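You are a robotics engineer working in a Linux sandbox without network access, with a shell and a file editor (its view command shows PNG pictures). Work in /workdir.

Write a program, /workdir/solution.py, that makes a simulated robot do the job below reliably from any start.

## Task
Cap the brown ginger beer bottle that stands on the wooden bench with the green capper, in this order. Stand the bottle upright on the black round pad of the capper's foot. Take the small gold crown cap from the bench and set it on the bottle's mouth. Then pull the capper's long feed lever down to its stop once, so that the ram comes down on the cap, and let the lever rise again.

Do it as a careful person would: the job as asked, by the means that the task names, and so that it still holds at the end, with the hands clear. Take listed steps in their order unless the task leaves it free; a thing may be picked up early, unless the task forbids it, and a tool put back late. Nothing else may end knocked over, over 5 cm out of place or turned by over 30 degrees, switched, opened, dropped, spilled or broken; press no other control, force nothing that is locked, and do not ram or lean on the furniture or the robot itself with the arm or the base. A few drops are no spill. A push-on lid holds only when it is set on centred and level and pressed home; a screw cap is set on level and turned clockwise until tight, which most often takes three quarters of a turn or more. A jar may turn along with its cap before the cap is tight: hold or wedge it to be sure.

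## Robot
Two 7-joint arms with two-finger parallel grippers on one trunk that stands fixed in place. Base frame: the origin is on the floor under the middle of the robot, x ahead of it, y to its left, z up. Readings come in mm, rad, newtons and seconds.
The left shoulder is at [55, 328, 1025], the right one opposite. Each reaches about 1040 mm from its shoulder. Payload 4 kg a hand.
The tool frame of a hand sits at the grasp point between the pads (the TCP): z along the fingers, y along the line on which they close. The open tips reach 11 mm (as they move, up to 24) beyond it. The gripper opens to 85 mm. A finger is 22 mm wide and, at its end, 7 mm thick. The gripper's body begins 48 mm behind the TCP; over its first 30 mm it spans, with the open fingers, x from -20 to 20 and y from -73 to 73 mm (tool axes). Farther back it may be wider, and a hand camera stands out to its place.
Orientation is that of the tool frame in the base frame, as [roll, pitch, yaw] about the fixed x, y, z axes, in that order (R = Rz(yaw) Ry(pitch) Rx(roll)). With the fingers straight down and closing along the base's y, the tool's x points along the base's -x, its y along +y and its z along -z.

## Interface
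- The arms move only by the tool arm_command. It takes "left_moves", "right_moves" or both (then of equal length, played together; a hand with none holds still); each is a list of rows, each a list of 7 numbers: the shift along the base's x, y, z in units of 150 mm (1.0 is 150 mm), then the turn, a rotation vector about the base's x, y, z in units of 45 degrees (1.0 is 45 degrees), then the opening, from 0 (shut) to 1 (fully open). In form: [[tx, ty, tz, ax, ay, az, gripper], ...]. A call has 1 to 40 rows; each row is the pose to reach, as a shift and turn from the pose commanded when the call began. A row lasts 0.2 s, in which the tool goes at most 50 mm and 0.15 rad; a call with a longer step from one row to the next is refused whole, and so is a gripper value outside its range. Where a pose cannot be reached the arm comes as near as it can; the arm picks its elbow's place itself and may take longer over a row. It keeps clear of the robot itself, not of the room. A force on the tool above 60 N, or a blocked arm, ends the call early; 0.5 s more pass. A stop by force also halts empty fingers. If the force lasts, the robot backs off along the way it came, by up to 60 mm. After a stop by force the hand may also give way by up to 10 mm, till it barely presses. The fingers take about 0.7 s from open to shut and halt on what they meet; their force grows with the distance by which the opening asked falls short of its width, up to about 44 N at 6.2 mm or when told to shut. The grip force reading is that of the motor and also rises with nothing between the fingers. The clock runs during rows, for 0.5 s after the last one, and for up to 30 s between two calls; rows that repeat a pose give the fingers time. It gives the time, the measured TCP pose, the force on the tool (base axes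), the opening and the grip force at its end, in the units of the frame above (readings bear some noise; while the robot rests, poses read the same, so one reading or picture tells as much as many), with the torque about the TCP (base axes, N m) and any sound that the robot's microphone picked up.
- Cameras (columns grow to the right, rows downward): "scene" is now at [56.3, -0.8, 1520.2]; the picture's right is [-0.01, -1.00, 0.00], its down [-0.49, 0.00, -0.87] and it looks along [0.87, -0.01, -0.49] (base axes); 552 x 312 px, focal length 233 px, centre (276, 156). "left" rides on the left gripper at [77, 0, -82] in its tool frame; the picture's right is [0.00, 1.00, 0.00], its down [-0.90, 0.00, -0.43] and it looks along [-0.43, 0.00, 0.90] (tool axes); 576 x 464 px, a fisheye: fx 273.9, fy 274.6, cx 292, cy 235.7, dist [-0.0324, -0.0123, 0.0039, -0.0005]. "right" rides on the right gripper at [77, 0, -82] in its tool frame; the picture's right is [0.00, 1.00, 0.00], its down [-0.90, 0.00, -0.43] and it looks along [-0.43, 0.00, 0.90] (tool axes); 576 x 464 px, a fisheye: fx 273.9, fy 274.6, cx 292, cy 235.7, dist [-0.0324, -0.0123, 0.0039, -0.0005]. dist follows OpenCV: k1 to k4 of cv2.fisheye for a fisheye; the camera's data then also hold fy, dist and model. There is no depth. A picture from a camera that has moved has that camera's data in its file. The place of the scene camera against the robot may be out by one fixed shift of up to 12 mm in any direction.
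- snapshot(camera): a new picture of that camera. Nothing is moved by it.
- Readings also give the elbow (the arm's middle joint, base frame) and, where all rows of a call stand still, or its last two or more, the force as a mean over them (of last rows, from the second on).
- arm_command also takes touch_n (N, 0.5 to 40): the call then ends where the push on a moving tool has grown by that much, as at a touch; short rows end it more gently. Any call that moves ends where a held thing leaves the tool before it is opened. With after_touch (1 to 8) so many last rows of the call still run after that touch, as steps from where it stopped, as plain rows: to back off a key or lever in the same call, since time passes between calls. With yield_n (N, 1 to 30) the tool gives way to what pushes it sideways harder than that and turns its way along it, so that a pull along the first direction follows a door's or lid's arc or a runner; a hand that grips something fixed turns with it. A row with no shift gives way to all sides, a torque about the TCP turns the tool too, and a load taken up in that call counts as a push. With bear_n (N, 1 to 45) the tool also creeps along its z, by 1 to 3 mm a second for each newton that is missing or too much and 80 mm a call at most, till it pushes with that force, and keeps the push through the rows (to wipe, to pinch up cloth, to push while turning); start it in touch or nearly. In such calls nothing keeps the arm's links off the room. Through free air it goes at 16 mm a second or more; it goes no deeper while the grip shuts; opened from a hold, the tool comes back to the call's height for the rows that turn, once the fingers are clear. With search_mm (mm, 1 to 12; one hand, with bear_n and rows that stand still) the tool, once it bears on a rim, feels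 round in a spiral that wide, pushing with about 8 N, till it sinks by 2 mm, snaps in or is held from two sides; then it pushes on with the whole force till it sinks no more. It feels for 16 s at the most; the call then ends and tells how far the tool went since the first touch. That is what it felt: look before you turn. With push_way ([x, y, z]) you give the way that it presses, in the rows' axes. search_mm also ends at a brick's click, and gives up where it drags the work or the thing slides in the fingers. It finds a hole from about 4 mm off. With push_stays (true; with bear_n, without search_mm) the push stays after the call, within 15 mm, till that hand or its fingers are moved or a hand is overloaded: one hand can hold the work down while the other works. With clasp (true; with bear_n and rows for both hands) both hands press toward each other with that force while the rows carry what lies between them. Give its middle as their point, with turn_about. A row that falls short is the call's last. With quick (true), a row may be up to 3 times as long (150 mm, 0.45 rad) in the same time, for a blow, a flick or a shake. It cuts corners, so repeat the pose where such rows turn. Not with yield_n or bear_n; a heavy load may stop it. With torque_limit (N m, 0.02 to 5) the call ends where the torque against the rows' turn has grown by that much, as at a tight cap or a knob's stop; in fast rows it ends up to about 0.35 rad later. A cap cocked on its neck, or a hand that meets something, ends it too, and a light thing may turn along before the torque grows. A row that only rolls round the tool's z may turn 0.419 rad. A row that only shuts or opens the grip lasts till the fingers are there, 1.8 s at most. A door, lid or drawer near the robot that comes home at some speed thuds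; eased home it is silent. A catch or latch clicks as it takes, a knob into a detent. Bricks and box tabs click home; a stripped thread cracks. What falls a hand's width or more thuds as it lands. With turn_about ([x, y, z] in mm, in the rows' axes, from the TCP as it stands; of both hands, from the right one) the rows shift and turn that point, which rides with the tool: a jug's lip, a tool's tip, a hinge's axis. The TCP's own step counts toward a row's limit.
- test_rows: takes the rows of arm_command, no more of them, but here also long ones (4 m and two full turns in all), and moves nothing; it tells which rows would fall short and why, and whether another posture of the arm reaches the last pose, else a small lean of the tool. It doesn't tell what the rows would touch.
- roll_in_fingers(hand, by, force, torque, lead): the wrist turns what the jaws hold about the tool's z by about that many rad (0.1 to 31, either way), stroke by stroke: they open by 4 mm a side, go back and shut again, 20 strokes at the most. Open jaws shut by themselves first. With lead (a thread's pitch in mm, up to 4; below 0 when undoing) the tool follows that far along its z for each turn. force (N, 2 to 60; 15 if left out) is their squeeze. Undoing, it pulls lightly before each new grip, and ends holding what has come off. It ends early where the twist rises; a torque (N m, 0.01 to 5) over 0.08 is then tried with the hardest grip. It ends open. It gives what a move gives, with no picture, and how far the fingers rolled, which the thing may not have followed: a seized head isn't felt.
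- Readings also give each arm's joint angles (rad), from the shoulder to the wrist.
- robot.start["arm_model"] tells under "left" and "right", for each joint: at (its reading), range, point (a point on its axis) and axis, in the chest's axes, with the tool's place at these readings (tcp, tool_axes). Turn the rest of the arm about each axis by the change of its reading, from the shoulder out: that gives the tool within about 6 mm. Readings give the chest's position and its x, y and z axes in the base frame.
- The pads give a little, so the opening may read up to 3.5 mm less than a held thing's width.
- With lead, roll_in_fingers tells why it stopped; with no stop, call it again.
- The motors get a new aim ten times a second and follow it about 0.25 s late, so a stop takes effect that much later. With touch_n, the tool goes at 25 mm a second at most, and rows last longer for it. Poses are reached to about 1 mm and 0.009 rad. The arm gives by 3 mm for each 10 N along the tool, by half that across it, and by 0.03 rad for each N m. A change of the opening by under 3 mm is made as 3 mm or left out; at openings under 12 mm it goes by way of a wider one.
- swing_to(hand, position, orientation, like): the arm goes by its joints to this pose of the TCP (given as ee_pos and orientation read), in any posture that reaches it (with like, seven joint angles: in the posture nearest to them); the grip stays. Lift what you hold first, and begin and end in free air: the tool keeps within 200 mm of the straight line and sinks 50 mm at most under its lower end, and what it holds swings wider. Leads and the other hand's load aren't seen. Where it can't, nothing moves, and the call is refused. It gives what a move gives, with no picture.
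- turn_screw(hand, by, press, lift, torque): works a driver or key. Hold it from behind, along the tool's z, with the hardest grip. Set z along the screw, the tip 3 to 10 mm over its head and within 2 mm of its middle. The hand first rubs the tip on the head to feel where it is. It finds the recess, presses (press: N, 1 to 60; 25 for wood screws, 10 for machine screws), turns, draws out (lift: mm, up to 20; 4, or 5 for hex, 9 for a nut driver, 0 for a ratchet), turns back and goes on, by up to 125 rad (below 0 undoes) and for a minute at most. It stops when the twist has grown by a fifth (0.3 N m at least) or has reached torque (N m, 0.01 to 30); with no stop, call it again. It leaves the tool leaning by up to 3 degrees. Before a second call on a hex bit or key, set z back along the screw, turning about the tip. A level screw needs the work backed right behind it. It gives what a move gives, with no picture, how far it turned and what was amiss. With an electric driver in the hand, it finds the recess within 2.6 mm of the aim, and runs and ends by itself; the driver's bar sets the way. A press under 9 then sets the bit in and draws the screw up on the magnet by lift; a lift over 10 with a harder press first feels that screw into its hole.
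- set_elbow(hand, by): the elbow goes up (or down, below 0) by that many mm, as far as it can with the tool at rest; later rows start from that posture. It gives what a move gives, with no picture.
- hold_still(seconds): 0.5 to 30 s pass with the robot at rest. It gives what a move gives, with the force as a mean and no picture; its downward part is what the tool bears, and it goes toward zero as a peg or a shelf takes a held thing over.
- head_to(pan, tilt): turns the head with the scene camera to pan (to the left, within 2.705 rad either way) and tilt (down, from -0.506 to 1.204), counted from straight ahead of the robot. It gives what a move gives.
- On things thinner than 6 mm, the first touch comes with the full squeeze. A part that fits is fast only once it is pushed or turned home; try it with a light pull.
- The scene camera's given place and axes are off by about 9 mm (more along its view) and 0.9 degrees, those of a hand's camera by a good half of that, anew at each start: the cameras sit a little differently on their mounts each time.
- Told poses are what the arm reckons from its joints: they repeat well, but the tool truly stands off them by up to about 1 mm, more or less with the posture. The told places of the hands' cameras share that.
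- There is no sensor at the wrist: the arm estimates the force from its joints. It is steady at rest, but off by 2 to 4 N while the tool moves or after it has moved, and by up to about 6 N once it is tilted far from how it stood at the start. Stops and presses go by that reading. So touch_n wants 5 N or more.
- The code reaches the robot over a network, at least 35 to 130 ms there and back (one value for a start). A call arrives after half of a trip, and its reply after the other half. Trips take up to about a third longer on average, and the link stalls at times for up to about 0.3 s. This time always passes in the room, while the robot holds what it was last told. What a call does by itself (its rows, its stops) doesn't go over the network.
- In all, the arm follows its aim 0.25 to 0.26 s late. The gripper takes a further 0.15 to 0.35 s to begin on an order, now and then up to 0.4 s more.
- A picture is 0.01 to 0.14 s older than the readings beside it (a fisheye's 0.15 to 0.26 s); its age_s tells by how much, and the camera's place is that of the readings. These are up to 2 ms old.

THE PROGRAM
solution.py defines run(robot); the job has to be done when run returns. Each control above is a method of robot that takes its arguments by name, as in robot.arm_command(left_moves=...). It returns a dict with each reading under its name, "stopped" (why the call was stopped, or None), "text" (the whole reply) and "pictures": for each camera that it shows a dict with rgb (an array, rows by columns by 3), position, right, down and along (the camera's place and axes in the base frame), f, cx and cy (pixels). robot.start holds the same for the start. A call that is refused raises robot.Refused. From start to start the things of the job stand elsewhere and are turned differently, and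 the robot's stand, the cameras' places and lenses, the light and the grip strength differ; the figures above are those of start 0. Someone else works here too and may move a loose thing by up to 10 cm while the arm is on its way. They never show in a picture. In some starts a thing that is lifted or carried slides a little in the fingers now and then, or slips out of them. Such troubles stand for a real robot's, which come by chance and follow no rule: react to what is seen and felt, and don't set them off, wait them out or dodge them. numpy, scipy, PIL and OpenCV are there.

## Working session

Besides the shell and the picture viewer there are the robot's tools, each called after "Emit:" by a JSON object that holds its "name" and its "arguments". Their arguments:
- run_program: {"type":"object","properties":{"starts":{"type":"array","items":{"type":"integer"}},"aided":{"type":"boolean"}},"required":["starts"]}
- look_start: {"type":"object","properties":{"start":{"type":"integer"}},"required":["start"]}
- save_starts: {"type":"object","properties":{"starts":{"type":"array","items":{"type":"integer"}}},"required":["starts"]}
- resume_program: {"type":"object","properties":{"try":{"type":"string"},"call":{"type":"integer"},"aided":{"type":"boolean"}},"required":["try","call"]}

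Start 0 reads:
time_s: 0.0
left_ee_pos: [373.5, 335.3, 1129.1]
left_orientation: [-3.141, 0.0, 3.141]
left_wrist_force: [0.0, 0.0, 0.0]
left_wrist_torque: [0.0, 0.0, 0.0]
left_gripper_width: 85.1
left_finger_force: 0.1
left_joint angles: [-1.873, -0.293, -1.417, 1.569, -0.291, 1.618, -2.691]
left_elbow: [88.1, 204.8, 1425.8]
right_ee_pos: [363.6, -257.3, 1285.9]
right_orientation: [3.007, 0.484, 3.11]
right_wrist_force: [0.0, 0.0, 0.0]
right_wrist_torque: [0.0, 0.0, 0.0]
right_gripper_width: 85.1
right_finger_force: 0.0
right_joint angles: [1.428, -0.438, 0.511, 1.452, 0.51, 1.637, 2.375]
right_elbow: [41.0, -505.2, 1407.0]
chest position: [-0.0, -0.0, 1024.8]
chest axes: [[1.0, 0.0, 0.0], [0.0, 1.0, 0.0], [0.0, 0.0, 1.0]]
head pan, tilt: [-0.007, 0.513]
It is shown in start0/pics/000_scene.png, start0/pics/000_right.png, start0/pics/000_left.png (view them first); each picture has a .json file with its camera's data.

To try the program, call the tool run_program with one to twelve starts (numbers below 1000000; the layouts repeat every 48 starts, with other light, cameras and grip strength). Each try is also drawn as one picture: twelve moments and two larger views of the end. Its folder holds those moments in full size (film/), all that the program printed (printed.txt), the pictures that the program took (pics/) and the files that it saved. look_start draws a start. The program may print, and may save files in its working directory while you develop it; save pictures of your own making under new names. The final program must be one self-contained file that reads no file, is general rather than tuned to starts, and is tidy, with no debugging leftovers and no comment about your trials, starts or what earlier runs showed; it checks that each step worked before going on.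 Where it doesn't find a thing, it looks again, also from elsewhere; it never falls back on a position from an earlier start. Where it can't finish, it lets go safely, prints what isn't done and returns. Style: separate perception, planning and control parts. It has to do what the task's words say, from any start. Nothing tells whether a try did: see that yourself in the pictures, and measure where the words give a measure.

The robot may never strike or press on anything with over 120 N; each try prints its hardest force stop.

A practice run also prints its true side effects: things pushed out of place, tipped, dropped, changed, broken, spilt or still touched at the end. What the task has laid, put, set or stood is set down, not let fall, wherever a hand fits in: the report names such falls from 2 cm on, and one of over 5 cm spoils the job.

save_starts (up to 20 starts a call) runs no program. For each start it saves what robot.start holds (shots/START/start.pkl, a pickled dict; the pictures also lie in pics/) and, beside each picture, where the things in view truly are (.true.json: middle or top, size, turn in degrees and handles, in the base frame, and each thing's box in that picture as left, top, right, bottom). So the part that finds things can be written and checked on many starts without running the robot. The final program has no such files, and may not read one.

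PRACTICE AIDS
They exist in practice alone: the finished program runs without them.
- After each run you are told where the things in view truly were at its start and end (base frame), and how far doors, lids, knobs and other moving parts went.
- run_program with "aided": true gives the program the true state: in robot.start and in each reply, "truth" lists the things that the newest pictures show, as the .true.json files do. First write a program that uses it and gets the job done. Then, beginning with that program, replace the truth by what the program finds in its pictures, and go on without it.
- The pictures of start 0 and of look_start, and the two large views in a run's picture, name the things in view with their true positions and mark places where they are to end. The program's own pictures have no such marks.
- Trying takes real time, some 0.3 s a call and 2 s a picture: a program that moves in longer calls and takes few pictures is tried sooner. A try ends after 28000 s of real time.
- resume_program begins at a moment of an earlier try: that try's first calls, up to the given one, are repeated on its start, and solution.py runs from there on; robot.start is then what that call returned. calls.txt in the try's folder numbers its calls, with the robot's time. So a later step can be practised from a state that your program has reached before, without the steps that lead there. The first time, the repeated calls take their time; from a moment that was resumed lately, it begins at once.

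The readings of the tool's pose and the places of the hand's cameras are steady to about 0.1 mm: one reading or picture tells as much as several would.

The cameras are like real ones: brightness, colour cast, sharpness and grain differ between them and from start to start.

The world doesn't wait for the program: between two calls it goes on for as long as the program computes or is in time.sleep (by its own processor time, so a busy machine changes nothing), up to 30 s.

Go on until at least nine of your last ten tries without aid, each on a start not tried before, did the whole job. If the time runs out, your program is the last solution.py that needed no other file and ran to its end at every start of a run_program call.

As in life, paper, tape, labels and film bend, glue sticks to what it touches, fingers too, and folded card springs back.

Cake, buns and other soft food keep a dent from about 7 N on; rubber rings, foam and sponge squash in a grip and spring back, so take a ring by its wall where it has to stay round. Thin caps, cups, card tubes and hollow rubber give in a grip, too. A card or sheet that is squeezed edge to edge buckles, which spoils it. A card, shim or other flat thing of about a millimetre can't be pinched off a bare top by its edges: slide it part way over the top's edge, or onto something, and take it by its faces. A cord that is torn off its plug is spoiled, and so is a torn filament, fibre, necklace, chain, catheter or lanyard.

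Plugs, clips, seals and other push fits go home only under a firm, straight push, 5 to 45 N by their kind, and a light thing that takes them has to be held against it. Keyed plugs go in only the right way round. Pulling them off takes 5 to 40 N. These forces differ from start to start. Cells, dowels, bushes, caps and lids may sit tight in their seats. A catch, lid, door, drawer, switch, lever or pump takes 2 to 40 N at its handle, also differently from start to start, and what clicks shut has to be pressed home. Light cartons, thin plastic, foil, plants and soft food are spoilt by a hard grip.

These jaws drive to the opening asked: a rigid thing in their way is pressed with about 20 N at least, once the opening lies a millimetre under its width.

```bash
cd /workdir; ls -laR . | head -50; cat start0/pics/*.json; nproc; free -g; python3 -c "import cv2, scipy, numpy; print(cv2.__version__, scipy.__version__, numpy.__version__)"; python3 --version; pip list 2>/dev/null
```

```text
.:
total 16
drwxr-xr-x  4 agent agent 4096 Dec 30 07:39 .
drwxr-xr-x 22 root  root  4096 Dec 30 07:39 ..
drwxr-xr-x  2 agent agent 4096 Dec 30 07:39 pics
drwxr-xr-x  3 agent agent 4096 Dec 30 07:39 start0

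./pics:
total 8
drwxr-xr-x 2 agent agent 4096 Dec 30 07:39 .
drwxr-xr-x 4 agent agent 4096 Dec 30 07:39 ..

./start0:
total 12
drwxr-xr-x 3 agent agent 4096 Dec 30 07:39 .
drwxr-xr-x 4 agent agent 4096 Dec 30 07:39 ..
drwxr-xr-x 2 agent agent 4096 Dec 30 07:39 pics

./start0/pics:
total 1132
drwxr-xr-x 2 agent agent   4096 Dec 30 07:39 .
drwxr-xr-x 3 agent agent   4096 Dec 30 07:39 ..
-rw-r--r-- 1 agent agent    272 Jan  1  1970 000_left.json
-rw-r--r-- 1 agent agent 359383 Jan  1  1970 000_left.png
-rw-r--r-- 1 agent agent    276 Jan  1  1970 000_right.json
-rw-r--r-- 1 agent agent 456403 Jan  1  1970 000_right.png
-rw-r--r-- 1 agent agent    190 Jan  1  1970 000_scene.json
-rw-r--r-- 1 agent agent 318282 Jan  1  1970 000_scene.png
{"position": [296.7, 335.1, 1210.4], "right": [0.0004, 1.0, -0.0019], "down": [0.9036, 0.0004, 0.4285], "along": [0.4285, -0.0019, -0.9035], "f": 273.9, "cx": 292.0, "cy": 235.7, "fy": 274.6, "dist": [-0.0324, -0.0123, 0.0039, -0.0005], "model": "fisheye", "age_s": 0.237}{"position": [257.6, -265.0, 1322.0], "right": [-0.0304, 0.9926, 0.1179], "down": [0.5999, -0.0762, 0.7964], "along": [0.7995, 0.0949, -0.5931], "f": 273.9, "cx": 292.0, "cy": 235.7, "fy": 274.6, "dist": [-0.0324, -0.0123, 0.0039, -0.0005], "model": "fisheye", "age_s": 0.217}{"position": [56.3, -0.8, 1520.2], "right": [-0.0073, -1.0, 0.0], "down": [-0.4912, 0.0036, -0.871], "along": [0.871, -0.0064, -0.4913], "f": 233.3, "cx": 276.0, "cy": 156.0, "age_s": 0.032}2
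               total        used        free      shared  buff/cache   available
Mem:               3           0           3           0           0           3
Swap:              0           0           0
4.12.0 1.16.1 2.3.5
Python 3.13.15
```

View /workdir/start0/pics/000_scene.png

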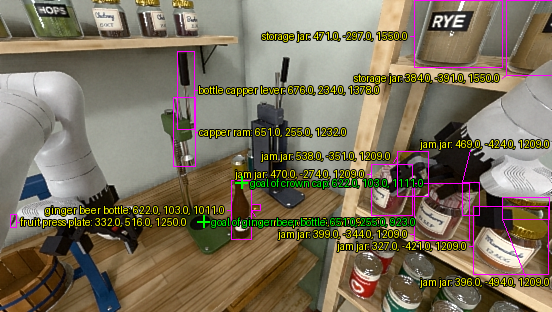

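View /workdir/start0/pics/000_right.png

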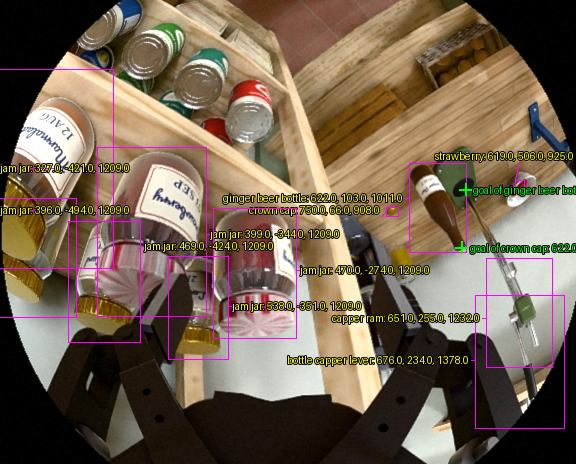

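View /workdir/start0/pics/000_left.png

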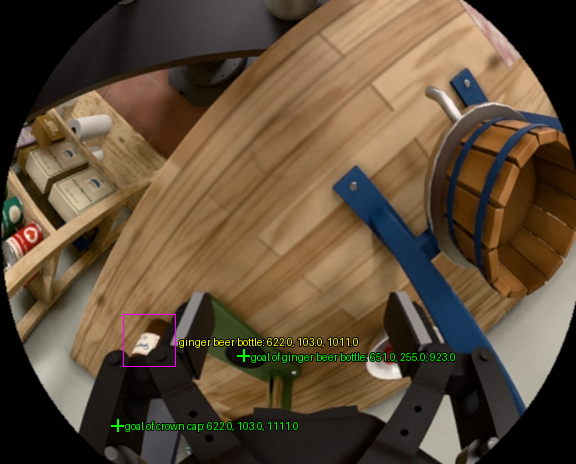

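Emit:
{"name": "save_starts", "arguments": {"starts": [0,1,2,3,4,5,6,7,8,9,10,11,12,13,14,15,16,17,18,19]}}

```text
shots/0: start.pkl, pics/000_scene.true.json, pics/000_right.true.json, pics/000_left.true.json
shots/1: start.pkl, pics/000_scene.true.json, pics/000_right.true.json, pics/000_left.true.json
shots/2: start.pkl, pics/000_scene.true.json, pics/000_right.true.json, pics/000_left.true.json
shots/3: start.pkl, pics/000_scene.true.json, pics/000_right.true.json, pics/000_left.true.json
shots/4: start.pkl, pics/000_scene.true.json, pics/000_right.true.json, pics/000_left.true.json
shots/5: start.pkl, pics/000_scene.true.json, pics/000_right.true.json, pics/000_left.true.json
shots/6: start.pkl, pics/000_scene.true.json, pics/000_right.true.json, pics/000_left.true.json
shots/7: start.pkl, pics/000_scene.true.json, pics/000_right.true.json, pics/000_left.true.json
shots/8: start.pkl, pics/000_scene.true.json, pics/000_right.true.json, pics/000_left.true.json
shots/9: start.pkl, pics/000_scene.true.json, pics/000_right.true.json, pics/000_left.true.json
shots/10: start.pkl, pics/000_scene.true.json, pics/000_right.true.json, pics/000_left.true.json
shots/11: start.pkl, pics/000_scene.true.json, pics/000_right.true.json, pics/000_left.true.json
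shots/12: start.pkl, pics/000_scene.true.json, pics/000_right.true.json, pics/000_left.true.json
shots/13: start.pkl, pics/000_scene.true.json, pics/000_right.true.json, pics/000_left.true.json
shots/14: start.pkl, pics/000_scene.true.json, pics/000_right.true.json, pics/000_left.true.json
shots/15: start.pkl, pics/000_scene.true.json, pics/000_right.true.json, pics/000_left.true.json
shots/16: start.pkl, pics/000_scene.true.json, pics/000_right.true.json, pics/000_left.true.json
shots/17: start.pkl, pics/000_scene.true.json, pics/000_right.true.json, pics/000_left.true.json
shots/18: start.pkl, pics/000_scene.true.json, pics/000_right.true.json, pics/000_left.true.json
shots/19: start.pkl, pics/000_scene.true.json, pics/000_right.true.json, pics/000_left.true.json
```

Emit:
{"name": "look_start", "arguments": {"start": 1}}

```text
time_s: 0.0
left_ee_pos: [373.3, 335.6, 1129.2]
left_orientation: [3.142, -0.001, -3.14]
left_wrist_force: [0.0, 0.0, 0.0]
left_wrist_torque: [0.0, 0.0, 0.0]
left_gripper_width: 85.1
left_finger_force: 0.0
left_joint angles: [-1.861, -0.257, -1.456, 1.567, -0.255, 1.604, -2.742]
left_elbow: [82.1, 218.9, 1430.1]
right_ee_pos: [373.5, -334.8, 1129.2]
right_orientation: [3.142, 0.0, -3.14]
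right_wrist_force: [0.0, 0.0, 0.0]
right_wrist_torque: [0.0, 0.0, 0.0]
right_gripper_width: 85.1
right_finger_force: 0.0
right_joint angles: [-1.915, -0.386, -1.332, 1.569, -0.375, 1.66, -2.576]
right_elbow: [105.1, -172.0, 1411.9]
chest position: [-0.2, 0.1, 1024.7]
chest axes: [[1.0, 0.0, 0.0], [0.0, 1.0, 0.0], [0.0, 0.0, 1.0]]
head pan, tilt: [-0.304, 0.565]
pictures: runs/002_start1/pics/000_scene.png, runs/002_start1/pics/000_right.png, runs/002_start1/pics/000_left.png
```

Emit:
{"name": "save_starts", "arguments": {"starts": [20,21,22,23,24,25,26,27,28,29,30,31,32,33,34,35]}}

```text
shots/20: start.pkl, pics/000_scene.true.json, pics/000_right.true.json, pics/000_left.true.json
shots/21: start.pkl, pics/000_scene.true.json, pics/000_right.true.json, pics/000_left.true.json
shots/22: start.pkl, pics/000_scene.true.json, pics/000_right.true.json, pics/000_left.true.json
shots/23: start.pkl, pics/000_scene.true.json, pics/000_right.true.json, pics/000_left.true.json
shots/24: start.pkl, pics/000_scene.true.json, pics/000_right.true.json, pics/000_left.true.json
shots/25: start.pkl, pics/000_scene.true.json, pics/000_right.true.json, pics/000_left.true.json
shots/26: start.pkl, pics/000_scene.true.json, pics/000_right.true.json, pics/000_left.true.json
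shots/27: start.pkl, pics/000_scene.true.json, pics/000_right.true.json, pics/000_left.true.json
shots/28: start.pkl, pics/000_scene.true.json, pics/000_right.true.json, pics/000_left.true.json
shots/29: start.pkl, pics/000_scene.true.json, pics/000_right.true.json, pics/000_left.true.json
shots/30: start.pkl, pics/000_scene.true.json, pics/000_right.true.json, pics/000_left.true.json
shots/31: start.pkl, pics/000_scene.true.json, pics/000_right.true.json, pics/000_left.true.json
shots/32: start.pkl, pics/000_scene.true.json, pics/000_right.true.json, pics/000_left.true.json
shots/33: start.pkl, pics/000_scene.true.json, pics/000_right.true.json, pics/000_left.true.json
shots/34: start.pkl, pics/000_scene.true.json, pics/000_right.true.json, pics/000_left.true.json
shots/35: start.pkl, pics/000_scene.true.json, pics/000_right.true.json, pics/000_left.true.json
```

```bash
cd /workdir; ls shots/0 shots/0/pics; cat shots/0/pics/*.true.json; python3 -c "
import pickle
d=pickle.load(open('shots/0/start.pkl','rb'))
for k,v in d.items():
    if k=='pictures':
        for c,p in v.items(): print(c,{a:(b if a!='rgb' else b.shape) for a,b in p.items()})
    else: print(k,v)
"
```

```text
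shots/0:
pics
start.pkl

shots/0/pics:
000_left.json
000_left.png
000_left.true.json
000_right.json
000_right.png
000_right.true.json
000_scene.json
000_scene.png
000_scene.true.json
{"time_s": 0.0, "things": [{"name": "ginger beer bottle", "centre": [622.0, 103.0, 1011.0], "size": [60.0, 60.0, 212.0], "yaw": -54.0, "tilt": 0, "foot_top_z": [905.0, 1117.0], "box": [123, 314, 175, 366]}, {"name": "bottle capper foot", "top": [651.0, 255.0, 923.0], "size": [68.0, 68.0], "yaw": -45.0}, {"name": "crown cap", "centre": [750.0, 66.0, 908.0], "size": [32.0, 34.0, 7.0], "yaw": -44.0, "tilt": 0, "foot_top_z": [905.0, 912.0]}, {"name": "left ginger beer bottle's neck", "top": [622.0, 103.0, 1111.0], "size": [36.0, 36.0], "yaw": -54.0}, {"name": "bottle capper lever", "centre": [676.0, 234.0, 1378.0], "handles": [[671.0, 228.0, 1435.0]], "moves": "turns", "axis": [0.71, -0.71, 0.0], "pivot": [687.0, 244.0, 1277.0], "now": -0.0, "shut_open": [0.0, 85.0]}, {"name": "jam jar", "centre": [399.0, -344.0, 1209.0], "size": [72.0, 72.0, 98.0], "yaw": -159.0, "tilt": 0, "foot_top_z": [1160.0, 1258.0]}, {"name": "jam jar", "centre": [470.0, -274.0, 1209.0], "size": [72.0, 72.0, 98.0], "yaw": -179.0, "tilt": 0, "foot_top_z": [1160.0, 1258.0]}, {"name": "jam jar", "centre": [327.0, -421.0, 1209.0], "size": [72.0, 72.0, 98.0], "yaw": -143.0, "tilt": 0, "foot_top_z": [1160.0, 1258.0]}, {"name": "jam jar", "centre": [469.0, -424.0, 1209.0], "size": [72.0, 72.0, 98.0], "yaw": -118.0, "tilt": 0, "foot_top_z": [1160.0, 1258.0]}, {"name": "jam jar", "centre": [538.0, -351.0, 1209.0], "size": [72.0, 72.0, 98.0], "yaw": -85.0, "tilt": 0, "foot_top_z": [1160.0, 1258.0]}, {"name": "fruit press plate", "centre": [332.0, 516.0, 1250.0], "moves": "slides", "axis": [0.0, 0.0, -1.0], "now": 0.0, "shut_open":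 [0.0, 172.0]}, {"name": "jam jar", "centre": [396.0, -494.0, 1209.0], "size": [72.0, 72.0, 98.0], "yaw": -113.0, "tilt": 0, "foot_top_z": [1160.0, 1258.0]}, {"name": "storage jar", "centre": [471.0, -297.0, 1550.0], "size": [92.0, 92.0, 140.0], "yaw": -139.0, "tilt": 0, "foot_top_z": [1480.0, 1620.0]}, {"name": "storage jar", "centre": [384.0, -391.0, 1550.0], "size": [92.0, 92.0, 140.0], "yaw": -133.0, "tilt": 0, "foot_top_z": [1480.0, 1620.0]}, {"name": "capper ram", "centre": [651.0, 255.0, 1232.0], "moves": "slides", "axis": [0.0, 0.0, -1.0], "now": -0.0, "shut_open": [0.0, 50.0]}, {"name": "strawberry", "centre": [619.0, 506.0, 925.0], "size": [32.0, 30.0, 28.0], "yaw": -133.0, "tilt": 7, "foot_top_z": [909.0, 942.0]}]}{"time_s": 0.0, "things": [{"name": "ginger beer bottle", "centre": [622.0, 103.0, 1011.0], "size": [60.0, 60.0, 212.0], "yaw": -54.0, "tilt": 0, "foot_top_z": [905.0, 1117.0], "box": [409, 163, 466, 252]}, {"name": "bottle capper foot", "top": [651.0, 255.0, 923.0], "size": [68.0, 68.0], "yaw": -45.0}, {"name": "crown cap", "centre": [750.0, 66.0, 908.0], "size": [32.0, 34.0, 7.0], "yaw": -44.0, "tilt": 0, "foot_top_z": [905.0, 912.0], "box": [386, 207, 398, 216]}, {"name": "left ginger beer bottle's neck", "top": [622.0, 103.0, 1111.0], "size": [36.0, 36.0], "yaw": -54.0}, {"name": "bottle capper lever", "centre": [676.0, 234.0, 1378.0], "handles": [[671.0, 228.0, 1435.0]], "moves": "turns", "axis": [0.71, -0.71, 0.0], "pivot": [687.0, 244.0, 1277.0], "now": -0.0, "shut_open": [0.0, 85.0], "box": [475, 295, 564, 428]}, {"name": "jam jar", "centre": [399.0, -344.0, 1209.0], "size": [72.0, 72.0, 98.0], "yaw": -159.0, "tilt": 0, "foot_top_z": [1160.0, 1258.0], "box": [97, 147, 206, 316]}, {"name": "jam jar", "centre": [470.0, -274.0, 1209.0], "size":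 [72.0, 72.0, 98.0], "yaw": -179.0, "tilt": 0, "foot_top_z": [1160.0, 1258.0], "box": [213, 208, 296, 338]}, {"name": "jam jar", "centre": [327.0, -421.0, 1209.0], "size": [72.0, 72.0, 98.0], "yaw": -143.0, "tilt": 0, "foot_top_z": [1160.0, 1258.0], "box": [-1, 69, 113, 268]}, {"name": "jam jar", "centre": [469.0, -424.0, 1209.0], "size": [72.0, 72.0, 98.0], "yaw": -118.0, "tilt": 0, "foot_top_z": [1160.0, 1258.0], "box": [68, 221, 140, 342]}, {"name": "jam jar", "centre": [538.0, -351.0, 1209.0], "size": [72.0, 72.0, 98.0], "yaw": -85.0, "tilt": 0, "foot_top_z": [1160.0, 1258.0], "box": [168, 256, 228, 359]}, {"name": "fruit press plate", "centre": [332.0, 516.0, 1250.0], "moves": "slides", "axis": [0.0, 0.0, -1.0], "now": 0.0, "shut_open": [0.0, 172.0]}, {"name": "jam jar", "centre": [396.0, -494.0, 1209.0], "size": [72.0, 72.0, 98.0], "yaw": -113.0, "tilt": 0, "foot_top_z": [1160.0, 1258.0], "box": [-1, 198, 76, 317]}, {"name": "storage jar", "centre": [471.0, -297.0, 1550.0], "size": [92.0, 92.0, 140.0], "yaw": -139.0, "tilt": 0, "foot_top_z": [1480.0, 1620.0]}, {"name": "storage jar", "centre": [384.0, -391.0, 1550.0], "size": [92.0, 92.0, 140.0], "yaw": -133.0, "tilt": 0, "foot_top_z": [1480.0, 1620.0]}, {"name": "capper ram", "centre": [651.0, 255.0, 1232.0], "moves": "slides", "axis": [0.0, 0.0, -1.0], "now": -0.0, "shut_open": [0.0, 50.0], "box": [486, 258, 552, 367]}, {"name": "strawberry", "centre": [619.0, 506.0, 925.0], "size": [32.0, 30.0, 28.0], "yaw": -133.0, "tilt": 7, "foot_top_z": [909.0, 942.0], "box": [515, 180, 524, 190]}]}{"time_s": 0.0, "things": [{"name": "ginger beer bottle", "centre": [622.0, 103.0, 1011.0], "size": [60.0, 60.0, 212.0], "yaw": -54.0, "tilt": 0, "foot_top_z": [905.0, 1117.0], "box": [231, 180, 251, 239]}, {"name": "bottle capper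 foot", "top": [651.0, 255.0, 923.0], "size": [68.0, 68.0], "yaw": -45.0}, {"name": "crown cap", "centre": [750.0, 66.0, 908.0], "size": [32.0, 34.0, 7.0], "yaw": -44.0, "tilt": 0, "foot_top_z": [905.0, 912.0], "box": [251, 204, 260, 210]}, {"name": "left ginger beer bottle's neck", "top": [622.0, 103.0, 1111.0], "size": [36.0, 36.0], "yaw": -54.0}, {"name": "bottle capper lever", "centre": [676.0, 234.0, 1378.0], "handles": [[671.0, 228.0, 1435.0]], "moves": "turns", "axis": [0.71, -0.71, 0.0], "pivot": [687.0, 244.0, 1277.0], "now": -0.0, "shut_open": [0.0, 85.0], "box": [177, 51, 194, 129]}, {"name": "jam jar", "centre": [399.0, -344.0, 1209.0], "size": [72.0, 72.0, 98.0], "yaw": -159.0, "tilt": 0, "foot_top_z": [1160.0, 1258.0], "box": [414, 183, 469, 240]}, {"name": "jam jar", "centre": [470.0, -274.0, 1209.0], "size": [72.0, 72.0, 98.0], "yaw": -179.0, "tilt": 0, "foot_top_z": [1160.0, 1258.0], "box": [371, 164, 412, 215]}, {"name": "jam jar", "centre": [327.0, -421.0, 1209.0], "size": [72.0, 72.0, 98.0], "yaw": -143.0, "tilt": 0, "foot_top_z": [1160.0, 1258.0], "box": [473, 206, 548, 274]}, {"name": "jam jar", "centre": [469.0, -424.0, 1209.0], "size": [72.0, 72.0, 98.0], "yaw": -118.0, "tilt": 0, "foot_top_z": [1160.0, 1258.0], "box": [462, 182, 479, 215]}, {"name": "jam jar", "centre": [538.0, -351.0, 1209.0], "size": [72.0, 72.0, 98.0], "yaw": -85.0, "tilt": 0, "foot_top_z": [1160.0, 1258.0], "box": [397, 151, 428, 196]}, {"name": "fruit press plate", "centre": [332.0, 516.0, 1250.0], "moves": "slides", "axis": [0.0, 0.0, -1.0], "now": 0.0, "shut_open": [0.0, 172.0], "box": [10, 214, 16, 227]}, {"name": "jam jar", "centre": [396.0, -494.0, 1209.0], "size": [72.0, 72.0, 98.0], "yaw": -113.0, "tilt": 0, "foot_top_z": [1160.0, 1258.0], "box": [502, 197, 549, 219]},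 {"name": "storage jar", "centre": [471.0, -297.0, 1550.0], "size": [92.0, 92.0, 140.0], "yaw": -139.0, "tilt": 0, "foot_top_z": [1480.0, 1620.0], "box": [414, 0, 502, 67]}, {"name": "storage jar", "centre": [384.0, -391.0, 1550.0], "size": [92.0, 92.0, 140.0], "yaw": -133.0, "tilt": 0, "foot_top_z": [1480.0, 1620.0], "box": [506, 0, 552, 75]}, {"name": "capper ram", "centre": [651.0, 255.0, 1232.0], "moves": "slides", "axis": [0.0, 0.0, -1.0], "now": -0.0, "shut_open": [0.0, 50.0], "box": [173, 97, 195, 166]}, {"name": "strawberry", "centre": [619.0, 506.0, 925.0], "size": [32.0, 30.0, 28.0], "yaw": -133.0, "tilt": 7, "foot_top_z": [909.0, 942.0]}]}stopped None
text time_s: 0.0
left_ee_pos: [373.5, 335.3, 1129.1]
left_orientation: [-3.141, 0.0, 3.141]
left_wrist_force: [0.0, 0.0, 0.0]
left_wrist_torque: [0.0, 0.0, 0.0]
left_gripper_width: 85.1
left_finger_force: 0.1
left_joint angles: [-1.873, -0.293, -1.417, 1.569, -0.291, 1.618, -2.691]
left_elbow: [88.1, 204.8, 1425.8]
right_ee_pos: [363.6, -257.3, 1285.9]
right_orientation: [3.007, 0.484, 3.11]
right_wrist_force: [0.0, 0.0, 0.0]
right_wrist_torque: [0.0, 0.0, 0.0]
right_gripper_width: 85.1
right_finger_force: 0.0
right_joint angles: [1.428, -0.438, 0.511, 1.452, 0.51, 1.637, 2.375]
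right_elbow: [41.0, -505.2, 1407.0]
chest position: [-0.0, -0.0, 1024.8]
chest axes: [[1.0, 0.0, 0.0], [0.0, 1.0, 0.0], [0.0, 0.0, 1.0]]
head pan, tilt: [-0.007, 0.513]
time_s 0.0
left_ee_pos [373.5, 335.3, 1129.1]
left_orientation [-3.141, 0.0, 3.141]
left_wrist_force [0.0, 0.0, 0.0]
left_wrist_torque [0.0, 0.0, 0.0]
left_gripper_width 85.1
left_finger_force 0.1
left_joint angles [-1.873, -0.293, -1.417, 1.569, -0.291, 1.618, -2.691]
left_elbow [88.1, 204.8, 1425.8]
right_ee_pos [363.6, -257.3, 1285.9]
right_orientation [3.007, 0.484, 3.11]
right_wrist_force [0.0, 0.0, 0.0]
right_wrist_torque [0.0, 0.0, 0.0]
right_gripper_width 85.1
right_finger_force 0.0
right_joint angles [1.428, -0.438, 0.511, 1.452, 0.51, 1.637, 2.375]
right_elbow [41.0, -505.2, 1407.0]
chest position [-0.0, -0.0, 1024.8]
chest axes [[1.0, 0.0, 0.0], [0.0, 1.0, 0.0], [0.0, 0.0, 1.0]]
head pan, tilt [-0.007, 0.513]
scene {'position': array([ 5.6300e+01, -8.0000e-01,  1.5202e+03]), 'right': array([-0.0073, -1.    ,  0.    ]), 'down': array([-0.4912,  0.0036, -0.871 ]), 'along': array([ 0.871 , -0.0064, -0.4913]), 'f': 233.3, 'cx': 276.0, 'cy': 156.0, 'age_s': 0.032, 'rgb': (312, 552, 3)}
right {'position': array([ 257.6, -265. , 1322. ]), 'right': array([-0.0304,  0.9926,  0.1179]), 'down': array([ 0.5999, -0.0762,  0.7964]), 'along': array([ 0.7995,  0.0949, -0.5931]), 'f': 273.9, 'cx': 292.0, 'cy': 235.7, 'fy': 274.6, 'dist': array([-0.0324, -0.0123,  0.0039, -0.0005]), 'model': 'fisheye', 'age_s': 0.217, 'rgb': (464, 576, 3)}
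left {'position': array([ 296.7,  335.1, 1210.4]), 'right': array([ 4.0e-04,  1.0e+00, -1.9e-03]), 'down': array([9.036e-01, 4.000e-04, 4.285e-01]), 'along': array([ 0.4285, -0.0019, -0.9035]), 'f': 273.9, 'cx': 292.0, 'cy': 235.7, 'fy': 274.6, 'dist': array([-0.0324, -0.0123,  0.0039, -0.0005]), 'model': 'fisheye', 'age_s': 0.237, 'rgb': (464, 576, 3)}
arm_model {'left': {'at': [-1.87344, -0.29356, -1.41668, 1.56835, -0.2906, 1.61844, -2.69182], 'range': [[-3.05433, 3.05433], [-2.19911, 2.19911], [-3.05433, 3.05433], [0.03491, 2.53073], [-3.05433, 3.05433], [-2.04204, 2.04204], [-3.05433, 3.05433]], 'point': [[60.0, 330.0, -128.4], [54.9, 328.4, 0.0], [66.9, 268.4, 201.4], [87.8, 204.8, 400.9], [278.1, 289.8, 408.9], [373.4, 335.7, 413.8], [373.4, 335.4, 246.4]], 'axis': [[0.0, 0.0, -1.0], [-0.9545, -0.2981, 0.0], [0.0863, -0.2762, 0.9572], [-0.4285, 0.8571, 0.286], [0.8996, 0.4342, 0.0468], [-0.4347, 0.9006, -0.0003], [-0.0006, -0.0006, -1.0]], 'slides': [False, False, False, False, False, False, False], 'tcp': [373.3, 335.3, 104.3], 'tool_axes': [[-1.0, 0.0001, 0.0006], [0.0001, 1.0, -0.0006], [-0.0006, -0.0006, -1.0]]}, 'right': {'at': [1.42838, -0.43843, 0.51138, 1.45246, 0.50964, 1.6366, 2.37627], 'range': [[-3.05433, 3.05433], [-2.19911, 2.19911], [-3.05433, 3.05433], [0.03491, 2.53073], [-3.05433, 3.05433], [-2.04204, 2.04204], [-3.05433, 3.05433]], 'point': [[60.0, -330.0, -128.4], [65.3, -330.8, 0.0], [59.0, -420.1, 190.5], [41.2, -504.9, 382.3], [158.0, -364.2, 482.5], [219.9, -294.4, 532.7], [297.6, -274.3, 385.8]], 'axis': [[0.0, 0.0, 1.0], [-0.9899, 0.1419, 0.0], [0.0602, 0.4202, -0.9054], [-0.8004, 0.5623, 0.2077], [-0.5851, -0.6577, -0.4745], [-0.6352, 0.7354, -0.236], [-0.4646, -0.1197, 0.8774]], 'slides': [False, False, False, False, False, False, False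], 'tcp': [363.6, -257.3, 261.1], 'tool_axes': [[-0.885, 0.0285, -0.4647], [-0.0306, 0.9924, 0.1192], [0.4646, 0.1197, -0.8774]]}}
```

View /workdir/runs/002_start1/pics/000_scene.png

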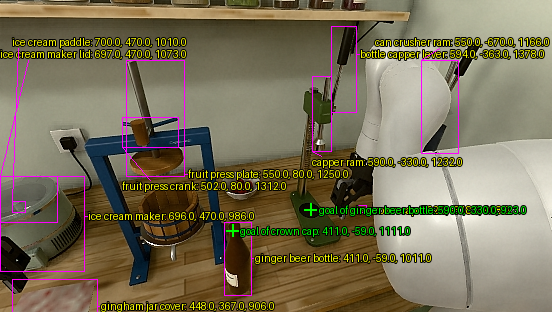

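```bash
cd /workdir; cat > tab.py <<'E'
import json,pickle,numpy as np
for s in range(36):
    d=pickle.load(open(f'shots/{s}/start.pkl','rb'))
    T={}
    vis={}
    for c in ['scene','left','right']:
        for t in json.load(open(f'shots/{s}/pics/000_{c}.true.json'))['things']:
            T.setdefault(t['name'],t)
            if 'box' in t: vis.setdefault(t['name'],[]).append(c[0])
    g=lambda n,k: T.get(n,{}).get(k)
    print(s,'bot',g('ginger beer bottle','centre'),g('ginger beer bottle','size'),''.join(vis.get('ginger beer bottle',[])),'foot',g('bottle capper foot','top'),g('bottle capper foot','yaw'),'cap',g('crown cap','centre'),g('crown cap','tilt'),''.join(vis.get('crown cap',[])),'piv',g('bottle capper lever','pivot'),g('bottle capper lever','axis'),g('bottle capper lever','shut_open'),'head',d['head pan, tilt'])
    print('     L',d['left_ee_pos'],'R',d['right_ee_pos'],d['chest position'], [n for n in T if n not in('ginger beer bottle','bottle capper foot','crown cap','bottle capper lever','capper ram')])
E
python3 tab.py
```

```text
0 bot [622.0, 103.0, 1011.0] [60.0, 60.0, 212.0] slr foot [651.0, 255.0, 923.0] -45.0 cap [750.0, 66.0, 908.0] 0 sr piv [687.0, 244.0, 1277.0] [0.71, -0.71, 0.0] [0.0, 85.0] head [-0.007, 0.513]
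     L [373.5, 335.3, 1129.1] R [363.6, -257.3, 1285.9] [-0.0, -0.0, 1024.8] ["left ginger beer bottle's neck", 'jam jar', 'fruit press plate', 'storage jar', 'strawberry']
1 bot [411.0, -59.0, 1011.0] [60.0, 60.0, 212.0] slr foot [590.0, -330.0, 923.0] -90.0 cap [562.0, -518.0, 908.0] 0 s piv [608.0, -363.0, 1277.0] [0.0, -1.0, 0.0] [0.0, 85.0] head [-0.304, 0.565]
     L [373.3, 335.6, 1129.2] R [373.5, -334.8, 1129.2] [-0.2, 0.1, 1024.7] ["left ginger beer bottle's neck", 'gingham jar cover', 'fruit press plate', 'fruit press crank', 'ice cream maker lid', 'ice cream paddle', 'can crusher ram', 'ice cream maker', 'food tin']
2 bot [499.0, 272.0, 1011.0] [60.0, 60.0, 212.0] slr foot [651.0, 255.0, 923.0] -45.0 cap [589.0, 71.0, 908.0] 0 slr piv [687.0, 244.0, 1277.0] [0.71, -0.71, 0.0] [0.0, 85.0] head [0.23, 0.475]
     L [373.3, 335.5, 1129.2] R [363.9, -257.6, 1285.9] [0.1, 0.0, 1024.7] ["left ginger beer bottle's neck", 'jam jar', 'fruit press plate', 'fruit press crank', 'storage jar', 'berry bowl']
3 bot [476.0, 251.0, 1011.0] [60.0, 60.0, 212.0] slr foot [686.0, 290.0, 923.0] -45.0 cap [707.0, 21.0, 908.0] 0 sr piv [722.0, 279.0, 1277.0] [0.71, -0.71, 0.0] [0.0, 85.0] head [0.559, 0.468]
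     L [374.0, 335.5, 1129.3] R [363.9, -257.7, 1286.0] [-0.0, -0.1, 1024.7] ["left ginger beer bottle's neck", 'jam jar', 'fruit press plate', 'fruit press crank']
4 bot [348.0, 270.0, 1011.0] [60.0, 60.0, 212.0] slr foot [651.0, 255.0, 923.0] -45.0 cap [426.0, 140.0, 908.0] 0 sr piv [687.0, 244.0, 1277.0] [0.71, -0.71, 0.0] [0.0, 85.0] head [0.499, 0.565]
     L [374.0, 335.5, 1129.7] R [364.0, -257.7, 1286.1] [-0.1, -0.1, 1025.0] ["left ginger beer bottle's neck", 'jam jar', 'fruit press plate', 'strawberry', 'berry bowl']
5 bot [454.0, 206.0, 1011.0] [60.0, 60.0, 212.0] slr foot [651.0, 255.0, 923.0] -45.0 cap [485.0, 85.0, 908.0] 0 slr piv [687.0, 244.0, 1277.0] [0.71, -0.71, 0.0] [0.0, 85.0] head [0.456, 0.543]
     L [373.2, 335.7, 1129.2] R [363.9, -258.0, 1285.6] [0.1, 0.1, 1024.8] ["left ginger beer bottle's neck", 'jam jar', 'fruit press plate', 'fruit press crank', 'strawberry', 'berry bowl']
6 bot [669.0, 311.0, 1011.0] [60.0, 60.0, 212.0] slr foot [721.0, 255.0, 923.0] -45.0 cap [829.0, -182.0, 908.0] 0 s piv [757.0, 244.0, 1277.0] [0.71, -0.71, 0.0] [0.0, 85.0] head [-0.019, 0.517]
     L [373.8, 335.2, 1129.1] R [363.7, -257.6, 1129.2] [0.1, 0.0, 1024.8] ["left ginger beer bottle's neck", 'jam jar', 'fruit press plate', 'fruit press crank', 'food tin']
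7 bot [489.0, 211.0, 1011.0] [60.0, 60.0, 212.0] slr foot [686.0, 290.0, 923.0] -45.0 cap [767.0, 74.0, 908.0] 0 sr piv [722.0, 279.0, 1277.0] [0.71, -0.71, 0.0] [0.0, 85.0] head [0.11, 0.515]
     L [374.0, 335.3, 1129.3] R [364.1, -257.1, 1285.4] [0.1, 0.0, 1024.9] ["left ginger beer bottle's neck", 'jam jar', 'fruit press plate', 'fruit press crank', 'storage jar']
8 bot [440.0, 355.0, 1011.0] [60.0, 60.0, 212.0] slr foot [686.0, 290.0, 923.0] -45.0 cap [808.0, 80.0, 908.0] 0 slr piv [722.0, 279.0, 1277.0] [0.71, -0.71, 0.0] [0.0, 85.0] head [0.295, 0.497]
     L [373.6, 335.0, 1129.2] R [363.8, -257.4, 1286.3] [0.0, 0.2, 1024.7] ["left ginger beer bottle's neck", 'jam jar', 'fruit press plate', 'fruit press crank', 'storage jar']
9 bot [443.0, 289.0, 1011.0] [60.0, 60.0, 212.0] slr foot [651.0, 255.0, 923.0] -45.0 cap [793.0, 127.0, 908.0] 0 slr piv [687.0, 244.0, 1277.0] [0.71, -0.71, 0.0] [0.0, 85.0] head [0.396, 0.534]
     L [374.0, 335.5, 1129.4] R [363.8, -257.8, 1285.9] [0.2, 0.0, 1024.9] ["left ginger beer bottle's neck", 'jam jar', 'fruit press plate', 'fruit press crank', 'strawberry']
10 bot [460.0, -44.0, 1011.0] [60.0, 60.0, 212.0] slr foot [690.0, -330.0, 923.0] -90.0 cap [461.0, -243.0, 908.0] 0 slr piv [708.0, -363.0, 1277.0] [0.0, -1.0, 0.0] [0.0, 85.0] head [-0.178, 0.541]
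     L [373.4, 334.7, 1129.7] R [374.3, -334.8, 1129.8] [-0.2, -0.0, 1024.8] ["left ginger beer bottle's neck", 'gingham jar cover', 'food tin', 'fruit press crank', 'fruit press plate', 'ice cream maker switch', 'can crusher ram', 'ice cream maker lid']
11 bot [462.0, -515.0, 1011.0] [60.0, 60.0, 212.0] sr foot [290.0, -686.0, 923.0] -135.0 cap [8.0, -742.0, 908.0] 0 s piv [279.0, -722.0, 1277.0] [-0.71, -0.71, 0.0] [0.0, 85.0] head [-1.161, 0.45]
     L [373.9, 335.4, 1129.3] R [373.8, -335.2, 1130.1] [-0.2, 0.0, 1024.9] ["left ginger beer bottle's neck", 'fruit press plate', 'fruit press crank', 'strawberry', 'berry bowl']
12 bot [438.0, 24.0, 1011.0] [60.0, 60.0, 212.0] slr foot [640.0, -280.0, 923.0] -90.0 cap [480.0, -548.0, 908.0] 0 sr piv [658.0, -313.0, 1277.0] [0.0, -1.0, 0.0] [0.0, 85.0] head [-0.278, 0.572]
     L [373.6, 334.9, 1130.2] R [374.0, -335.1, 1129.7] [0.0, 0.1, 1024.7] ["left ginger beer bottle's neck", 'gingham jar cover', 'fruit press crank', 'fruit press plate', 'food tin', 'ice cream maker lid', 'ice cream paddle', 'ice cream maker', 'can crusher lever']
13 bot [378.0, 277.0, 1011.0] [60.0, 60.0, 212.0] slr foot [651.0, 255.0, 923.0] -45.0 cap [681.0, -37.0, 908.0] 0 slr piv [687.0, 244.0, 1277.0] [0.71, -0.71, 0.0] [0.0, 85.0] head [0.054, 0.564]
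     L [498.9, 336.0, 1129.3] R [363.8, -258.0, 1286.2] [0.1, 0.1, 1024.9] ["left ginger beer bottle's neck", 'jam jar', 'fruit press plate', 'storage jar', 'strawberry']
14 bot [544.0, 305.0, 1011.0] [60.0, 60.0, 212.0] slr foot [686.0, 290.0, 923.0] -45.0 cap [651.0, -4.0, 908.0] 0 slr piv [722.0, 279.0, 1277.0] [0.71, -0.71, 0.0] [0.0, 85.0] head [0.049, 0.531]
     L [373.0, 335.8, 1129.0] R [363.8, -257.6, 1286.2] [-0.0, 0.1, 1024.8] ["left ginger beer bottle's neck", 'jam jar', 'fruit press plate', 'storage jar']
15 bot [501.0, 346.0, 1011.0] [60.0, 60.0, 212.0] slr foot [651.0, 255.0, 923.0] -45.0 cap [703.0, 58.0, 908.0] 0 sr piv [687.0, 244.0, 1277.0] [0.71, -0.71, 0.0] [0.0, 85.0] head [0.318, 0.463]
     L [373.7, 335.4, 1129.4] R [364.4, -258.0, 1286.7] [-0.1, 0.1, 1024.7] ["left ginger beer bottle's neck", 'jam jar', 'fruit press plate', 'fruit press crank', 'strawberry', 'berry bowl']
16 bot [354.0, 318.0, 1011.0] [60.0, 60.0, 212.0] slr foot [686.0, 290.0, 923.0] -45.0 cap [643.0, 31.0, 908.0] 0 sr piv [722.0, 279.0, 1277.0] [0.71, -0.71, 0.0] [0.0, 85.0] head [0.262, 0.534]
     L [373.0, 335.2, 1128.9] R [363.8, -257.7, 1286.0] [0.1, 0.1, 1024.7] ["left ginger beer bottle's neck", 'jam jar', 'fruit press plate', 'fruit press crank', 'storage jar']
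17 bot [436.0, 293.0, 1011.0] [60.0, 60.0, 212.0] slr foot [651.0, 255.0, 923.0] -45.0 cap [496.0, 100.0, 908.0] 0 slr piv [687.0, 244.0, 1277.0] [0.71, -0.71, 0.0] [0.0, 85.0] head [0.429, 0.496]
     L [373.4, 335.6, 1129.0] R [363.6, -257.7, 1286.2] [0.1, 0.0, 1024.8] ["left ginger beer bottle's neck", 'jam jar', 'fruit press plate', 'fruit press crank', 'strawberry']
18 bot [542.0, 110.0, 1011.0] [60.0, 60.0, 212.0] slr foot [721.0, 255.0, 923.0] -45.0 cap [665.0, 106.0, 908.0] 0 r piv [757.0, 244.0, 1277.0] [0.71, -0.71, 0.0] [0.0, 85.0] head [0.098, 0.503]
     L [373.6, 335.7, 1129.1] R [363.9, -257.7, 1129.1] [0.1, -0.2, 1024.8] ["left ginger beer bottle's neck", 'jam jar', 'fruit press plate', 'fruit press crank', 'food tin']
19 bot [406.0, 308.0, 1011.0] [60.0, 60.0, 212.0] slr foot [686.0, 290.0, 923.0] -45.0 cap [812.0, 185.0, 908.0] 0 lr piv [722.0, 279.0, 1277.0] [0.71, -0.71, 0.0] [0.0, 85.0] head [0.499, 0.538]
     L [373.8, 335.1, 1129.2] R [363.7, -257.6, 1285.9] [-0.1, -0.1, 1024.7] ["left ginger beer bottle's neck", 'jam jar', 'fruit press plate', 'fruit press crank']
20 bot [458.0, 269.0, 1011.0] [60.0, 60.0, 212.0] slr foot [721.0, 255.0, 923.0] -45.0 cap [534.0, 180.0, 908.0] 0 slr piv [757.0, 244.0, 1277.0] [0.71, -0.71, 0.0] [0.0, 85.0] head [0.152, 0.504]
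     L [373.7, 335.3, 1129.3] R [363.7, -257.7, 1129.4] [0.1, -0.1, 1024.8] ["left ginger beer bottle's neck", 'jam jar', 'fruit press plate', 'fruit press crank', 'food tin']
21 bot [581.0, -146.0, 1011.0] [60.0, 60.0, 212.0] slr foot [590.0, -330.0, 923.0] -90.0 cap [438.0, -302.0, 908.0] 0 slr piv [608.0, -363.0, 1277.0] [0.0, -1.0, 0.0] [0.0, 85.0] head [-0.398, 0.476]
     L [373.8, 334.9, 1129.6] R [374.0, -335.4, 1129.3] [0.1, -0.0, 1024.8] ["left ginger beer bottle's neck", 'gingham jar cover', 'fruit press plate', 'fruit press crank', 'ice cream maker lid', 'ice cream paddle', 'can crusher ram', 'ice cream maker', 'food tin']
22 bot [430.0, -210.0, 1011.0] [60.0, 60.0, 212.0] slr foot [640.0, -330.0, 923.0] -90.0 cap [436.0, -329.0, 908.0] 0 sr piv [658.0, -363.0, 1277.0] [0.0, -1.0, 0.0] [0.0, 85.0] head [-0.396, 0.553]
     L [373.8, 336.0, 1129.6] R [373.8, -334.5, 1129.3] [0.0, 0.1, 1025.0] ["left ginger beer bottle's neck", 'gingham jar cover', 'fruit press crank', 'fruit press plate', 'ice cream maker switch', 'ice cream maker lid', 'can crusher ram', 'food tin', 'ice cream maker']
23 bot [383.0, 273.0, 1011.0] [60.0, 60.0, 212.0] slr foot [651.0, 255.0, 923.0] -45.0 cap [513.0, 91.0, 908.0] 0 slr piv [687.0, 244.0, 1277.0] [0.71, -0.71, 0.0] [0.0, 85.0] head [0.206, 0.555]
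     L [373.4, 335.3, 1129.1] R [364.0, -257.7, 1285.8] [0.2, -0.0, 1024.8] ["left ginger beer bottle's neck", 'jam jar', 'fruit press plate', 'fruit press crank', 'storage jar', 'strawberry']
24 bot [454.0, 419.0, 1011.0] [60.0, 60.0, 212.0] slr foot [651.0, 255.0, 923.0] -45.0 cap [771.0, 112.0, 908.0] 0 slr piv [687.0, 244.0, 1277.0] [0.71, -0.71, 0.0] [0.0, 85.0] head [0.255, 0.482]
     L [373.6, 336.0, 1129.1] R [363.8, -258.1, 1285.9] [0.1, 0.0, 1024.9] ["left ginger beer bottle's neck", 'jam jar', 'fruit press plate', 'fruit press crank', 'storage jar', 'strawberry']
25 bot [419.0, 221.0, 1011.0] [60.0, 60.0, 212.0] slr foot [651.0, 255.0, 923.0] -45.0 cap [750.0, -4.0, 908.0] 0 sr piv [687.0, 244.0, 1277.0] [0.71, -0.71, 0.0] [0.0, 85.0] head [0.335, 0.562]
     L [373.4, 335.4, 1128.9] R [364.0, -258.1, 1285.8] [-0.0, 0.1, 1024.8] ["left ginger beer bottle's neck", 'jam jar', 'fruit press plate', 'strawberry', 'berry bowl']
26 bot [479.0, 283.0, 1011.0] [60.0, 60.0, 212.0] slr foot [651.0, 255.0, 923.0] -45.0 cap [776.0, 142.0, 908.0] 0 slr piv [687.0, 244.0, 1277.0] [0.71, -0.71, 0.0] [0.0, 85.0] head [0.426, 0.492]
     L [373.3, 335.4, 1129.3] R [363.8, -258.1, 1286.2] [0.1, -0.1, 1024.8] ["left ginger beer bottle's neck", 'jam jar', 'fruit press plate', 'fruit press crank', 'strawberry', 'berry bowl']
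27 bot [474.0, 315.0, 1011.0] [60.0, 60.0, 212.0] slr foot [792.0, 255.0, 923.0] -45.0 cap [808.0, -96.0, 908.0] 0 sr piv [828.0, 244.0, 1277.0] [0.71, -0.71, 0.0] [0.0, 85.0] head [0.379, 0.524]
     L [373.8, 335.5, 1129.2] R [373.1, -335.2, 1129.5] [-0.1, -0.0, 1024.8] ["left ginger beer bottle's neck", 'jam jar', 'fruit press plate', 'fruit press crank', 'food tin']
28 bot [297.0, 305.0, 1011.0] [60.0, 60.0, 212.0] slr foot [651.0, 255.0, 923.0] -45.0 cap [578.0, 337.0, 908.0] 0 slr piv [687.0, 244.0, 1277.0] [0.71, -0.71, 0.0] [0.0, 85.0] head [0.295, 0.576]
     L [373.3, 335.2, 1129.0] R [363.8, -257.9, 1286.1] [-0.0, -0.1, 1024.6] ["left ginger beer bottle's neck", 'jam jar', 'fruit press plate', 'strawberry', 'berry bowl']
29 bot [494.0, 320.0, 1011.0] [60.0, 60.0, 212.0] slr foot [651.0, 255.0, 923.0] -45.0 cap [716.0, 225.0, 908.0] 0 slr piv [687.0, 244.0, 1277.0] [0.71, -0.71, 0.0] [0.0, 85.0] head [0.298, 0.478]
     L [373.5, 335.1, 1129.0] R [363.6, -257.9, 1285.9] [-0.1, 0.1, 1024.9] ["left ginger beer bottle's neck", 'jam jar', 'fruit press plate', 'fruit press crank', 'strawberry', 'berry bowl']
30 bot [473.0, 118.0, 1011.0] [60.0, 60.0, 212.0] slr foot [651.0, 255.0, 923.0] -45.0 cap [580.0, 38.0, 908.0] 0 sr piv [687.0, 244.0, 1277.0] [0.71, -0.71, 0.0] [0.0, 85.0] head [0.182, 0.531]
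     L [373.5, 335.3, 1129.1] R [363.9, -257.7, 1286.2] [0.0, 0.0, 1024.8] ["left ginger beer bottle's neck", 'jam jar', 'fruit press plate', 'fruit press crank', 'storage jar', 'strawberry']
31 bot [409.0, 245.0, 1011.0] [60.0, 60.0, 212.0] slr foot [651.0, 255.0, 923.0] -45.0 cap [675.0, -54.0, 908.0] 0 slr piv [687.0, 244.0, 1277.0] [0.71, -0.71, 0.0] [0.0, 85.0] head [0.463, 0.56]
     L [373.3, 336.3, 1129.8] R [363.8, -258.7, 1285.9] [0.0, 0.1, 1024.9] ["left ginger beer bottle's neck", 'jam jar', 'fruit press plate', 'fruit press crank', 'strawberry']
32 bot [444.0, 129.0, 1011.0] [60.0, 60.0, 212.0] slr foot [651.0, 255.0, 923.0] -45.0 cap [518.0, 231.0, 908.0] 0 sl piv [687.0, 244.0, 1277.0] [0.71, -0.71, 0.0] [0.0, 85.0] head [0.269, 0.56]
     L [373.0, 335.7, 1129.3] R [363.7, -256.9, 1286.3] [-0.1, -0.0, 1024.9] ["left ginger beer bottle's neck", 'jam jar', 'fruit press plate', 'storage jar', 'strawberry']
33 bot [602.0, 379.0, 1011.0] [60.0, 60.0, 212.0] slr foot [721.0, 325.0, 923.0] -45.0 cap [889.0, 127.0, 908.0] 0 slr piv [757.0, 315.0, 1277.0] [0.71, -0.71, 0.0] [0.0, 85.0] head [0.565, 0.457]
     L [373.6, 336.1, 1129.6] R [363.9, -257.8, 1286.1] [-0.1, 0.2, 1025.1] ["left ginger beer bottle's neck", 'jam jar', 'fruit press plate', 'fruit press crank']
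34 bot [586.0, 343.0, 1011.0] [60.0, 60.0, 212.0] slr foot [651.0, 255.0, 923.0] -45.0 cap [680.0, 24.0, 908.0] 0 slr piv [687.0, 244.0, 1277.0] [0.71, -0.71, 0.0] [0.0, 85.0] head [0.354, 0.468]
     L [373.3, 335.4, 1129.1] R [364.0, -257.9, 1285.9] [0.0, -0.0, 1024.8] ["left ginger beer bottle's neck", 'jam jar', 'fruit press plate', 'fruit press crank', 'strawberry']
35 bot [413.0, 325.0, 1011.0] [60.0, 60.0, 212.0] slr foot [651.0, 255.0, 923.0] -45.0 cap [481.0, 150.0, 908.0] 0 slr piv [687.0, 244.0, 1277.0] [0.71, -0.71, 0.0] [0.0, 85.0] head [0.22, 0.52]
     L [373.4, 335.0, 1129.2] R [363.8, -257.7, 1285.9] [-0.3, 0.0, 1024.8] ["left ginger beer bottle's neck", 'jam jar', 'fruit press plate', 'fruit press crank', 'storage jar', 'strawberry']
```

```bash
cd /workdir; cat > mont.py <<'E'
import pickle,numpy as np,cv2
for k in range(3):
    ims=[]
    for s in range(12*k,12*k+12):
        d=pickle.load(open(f'shots/{s}/start.pkl','rb'))
        im=d['pictures']['scene']['rgb'][:,:,::-1].copy()
        im=cv2.resize(im,(552,312))
        cv2.putText(im,str(s),(5,25),0,0.9,(0,255,255),2)
        ims.append(im)
    cv2.imwrite(f'pics/mont{k}.png',np.vstack([np.hstack(ims[i:i+3]) for i in range(0,12,3)]))
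E
python3 mont.py
```

```text
(no output)
```

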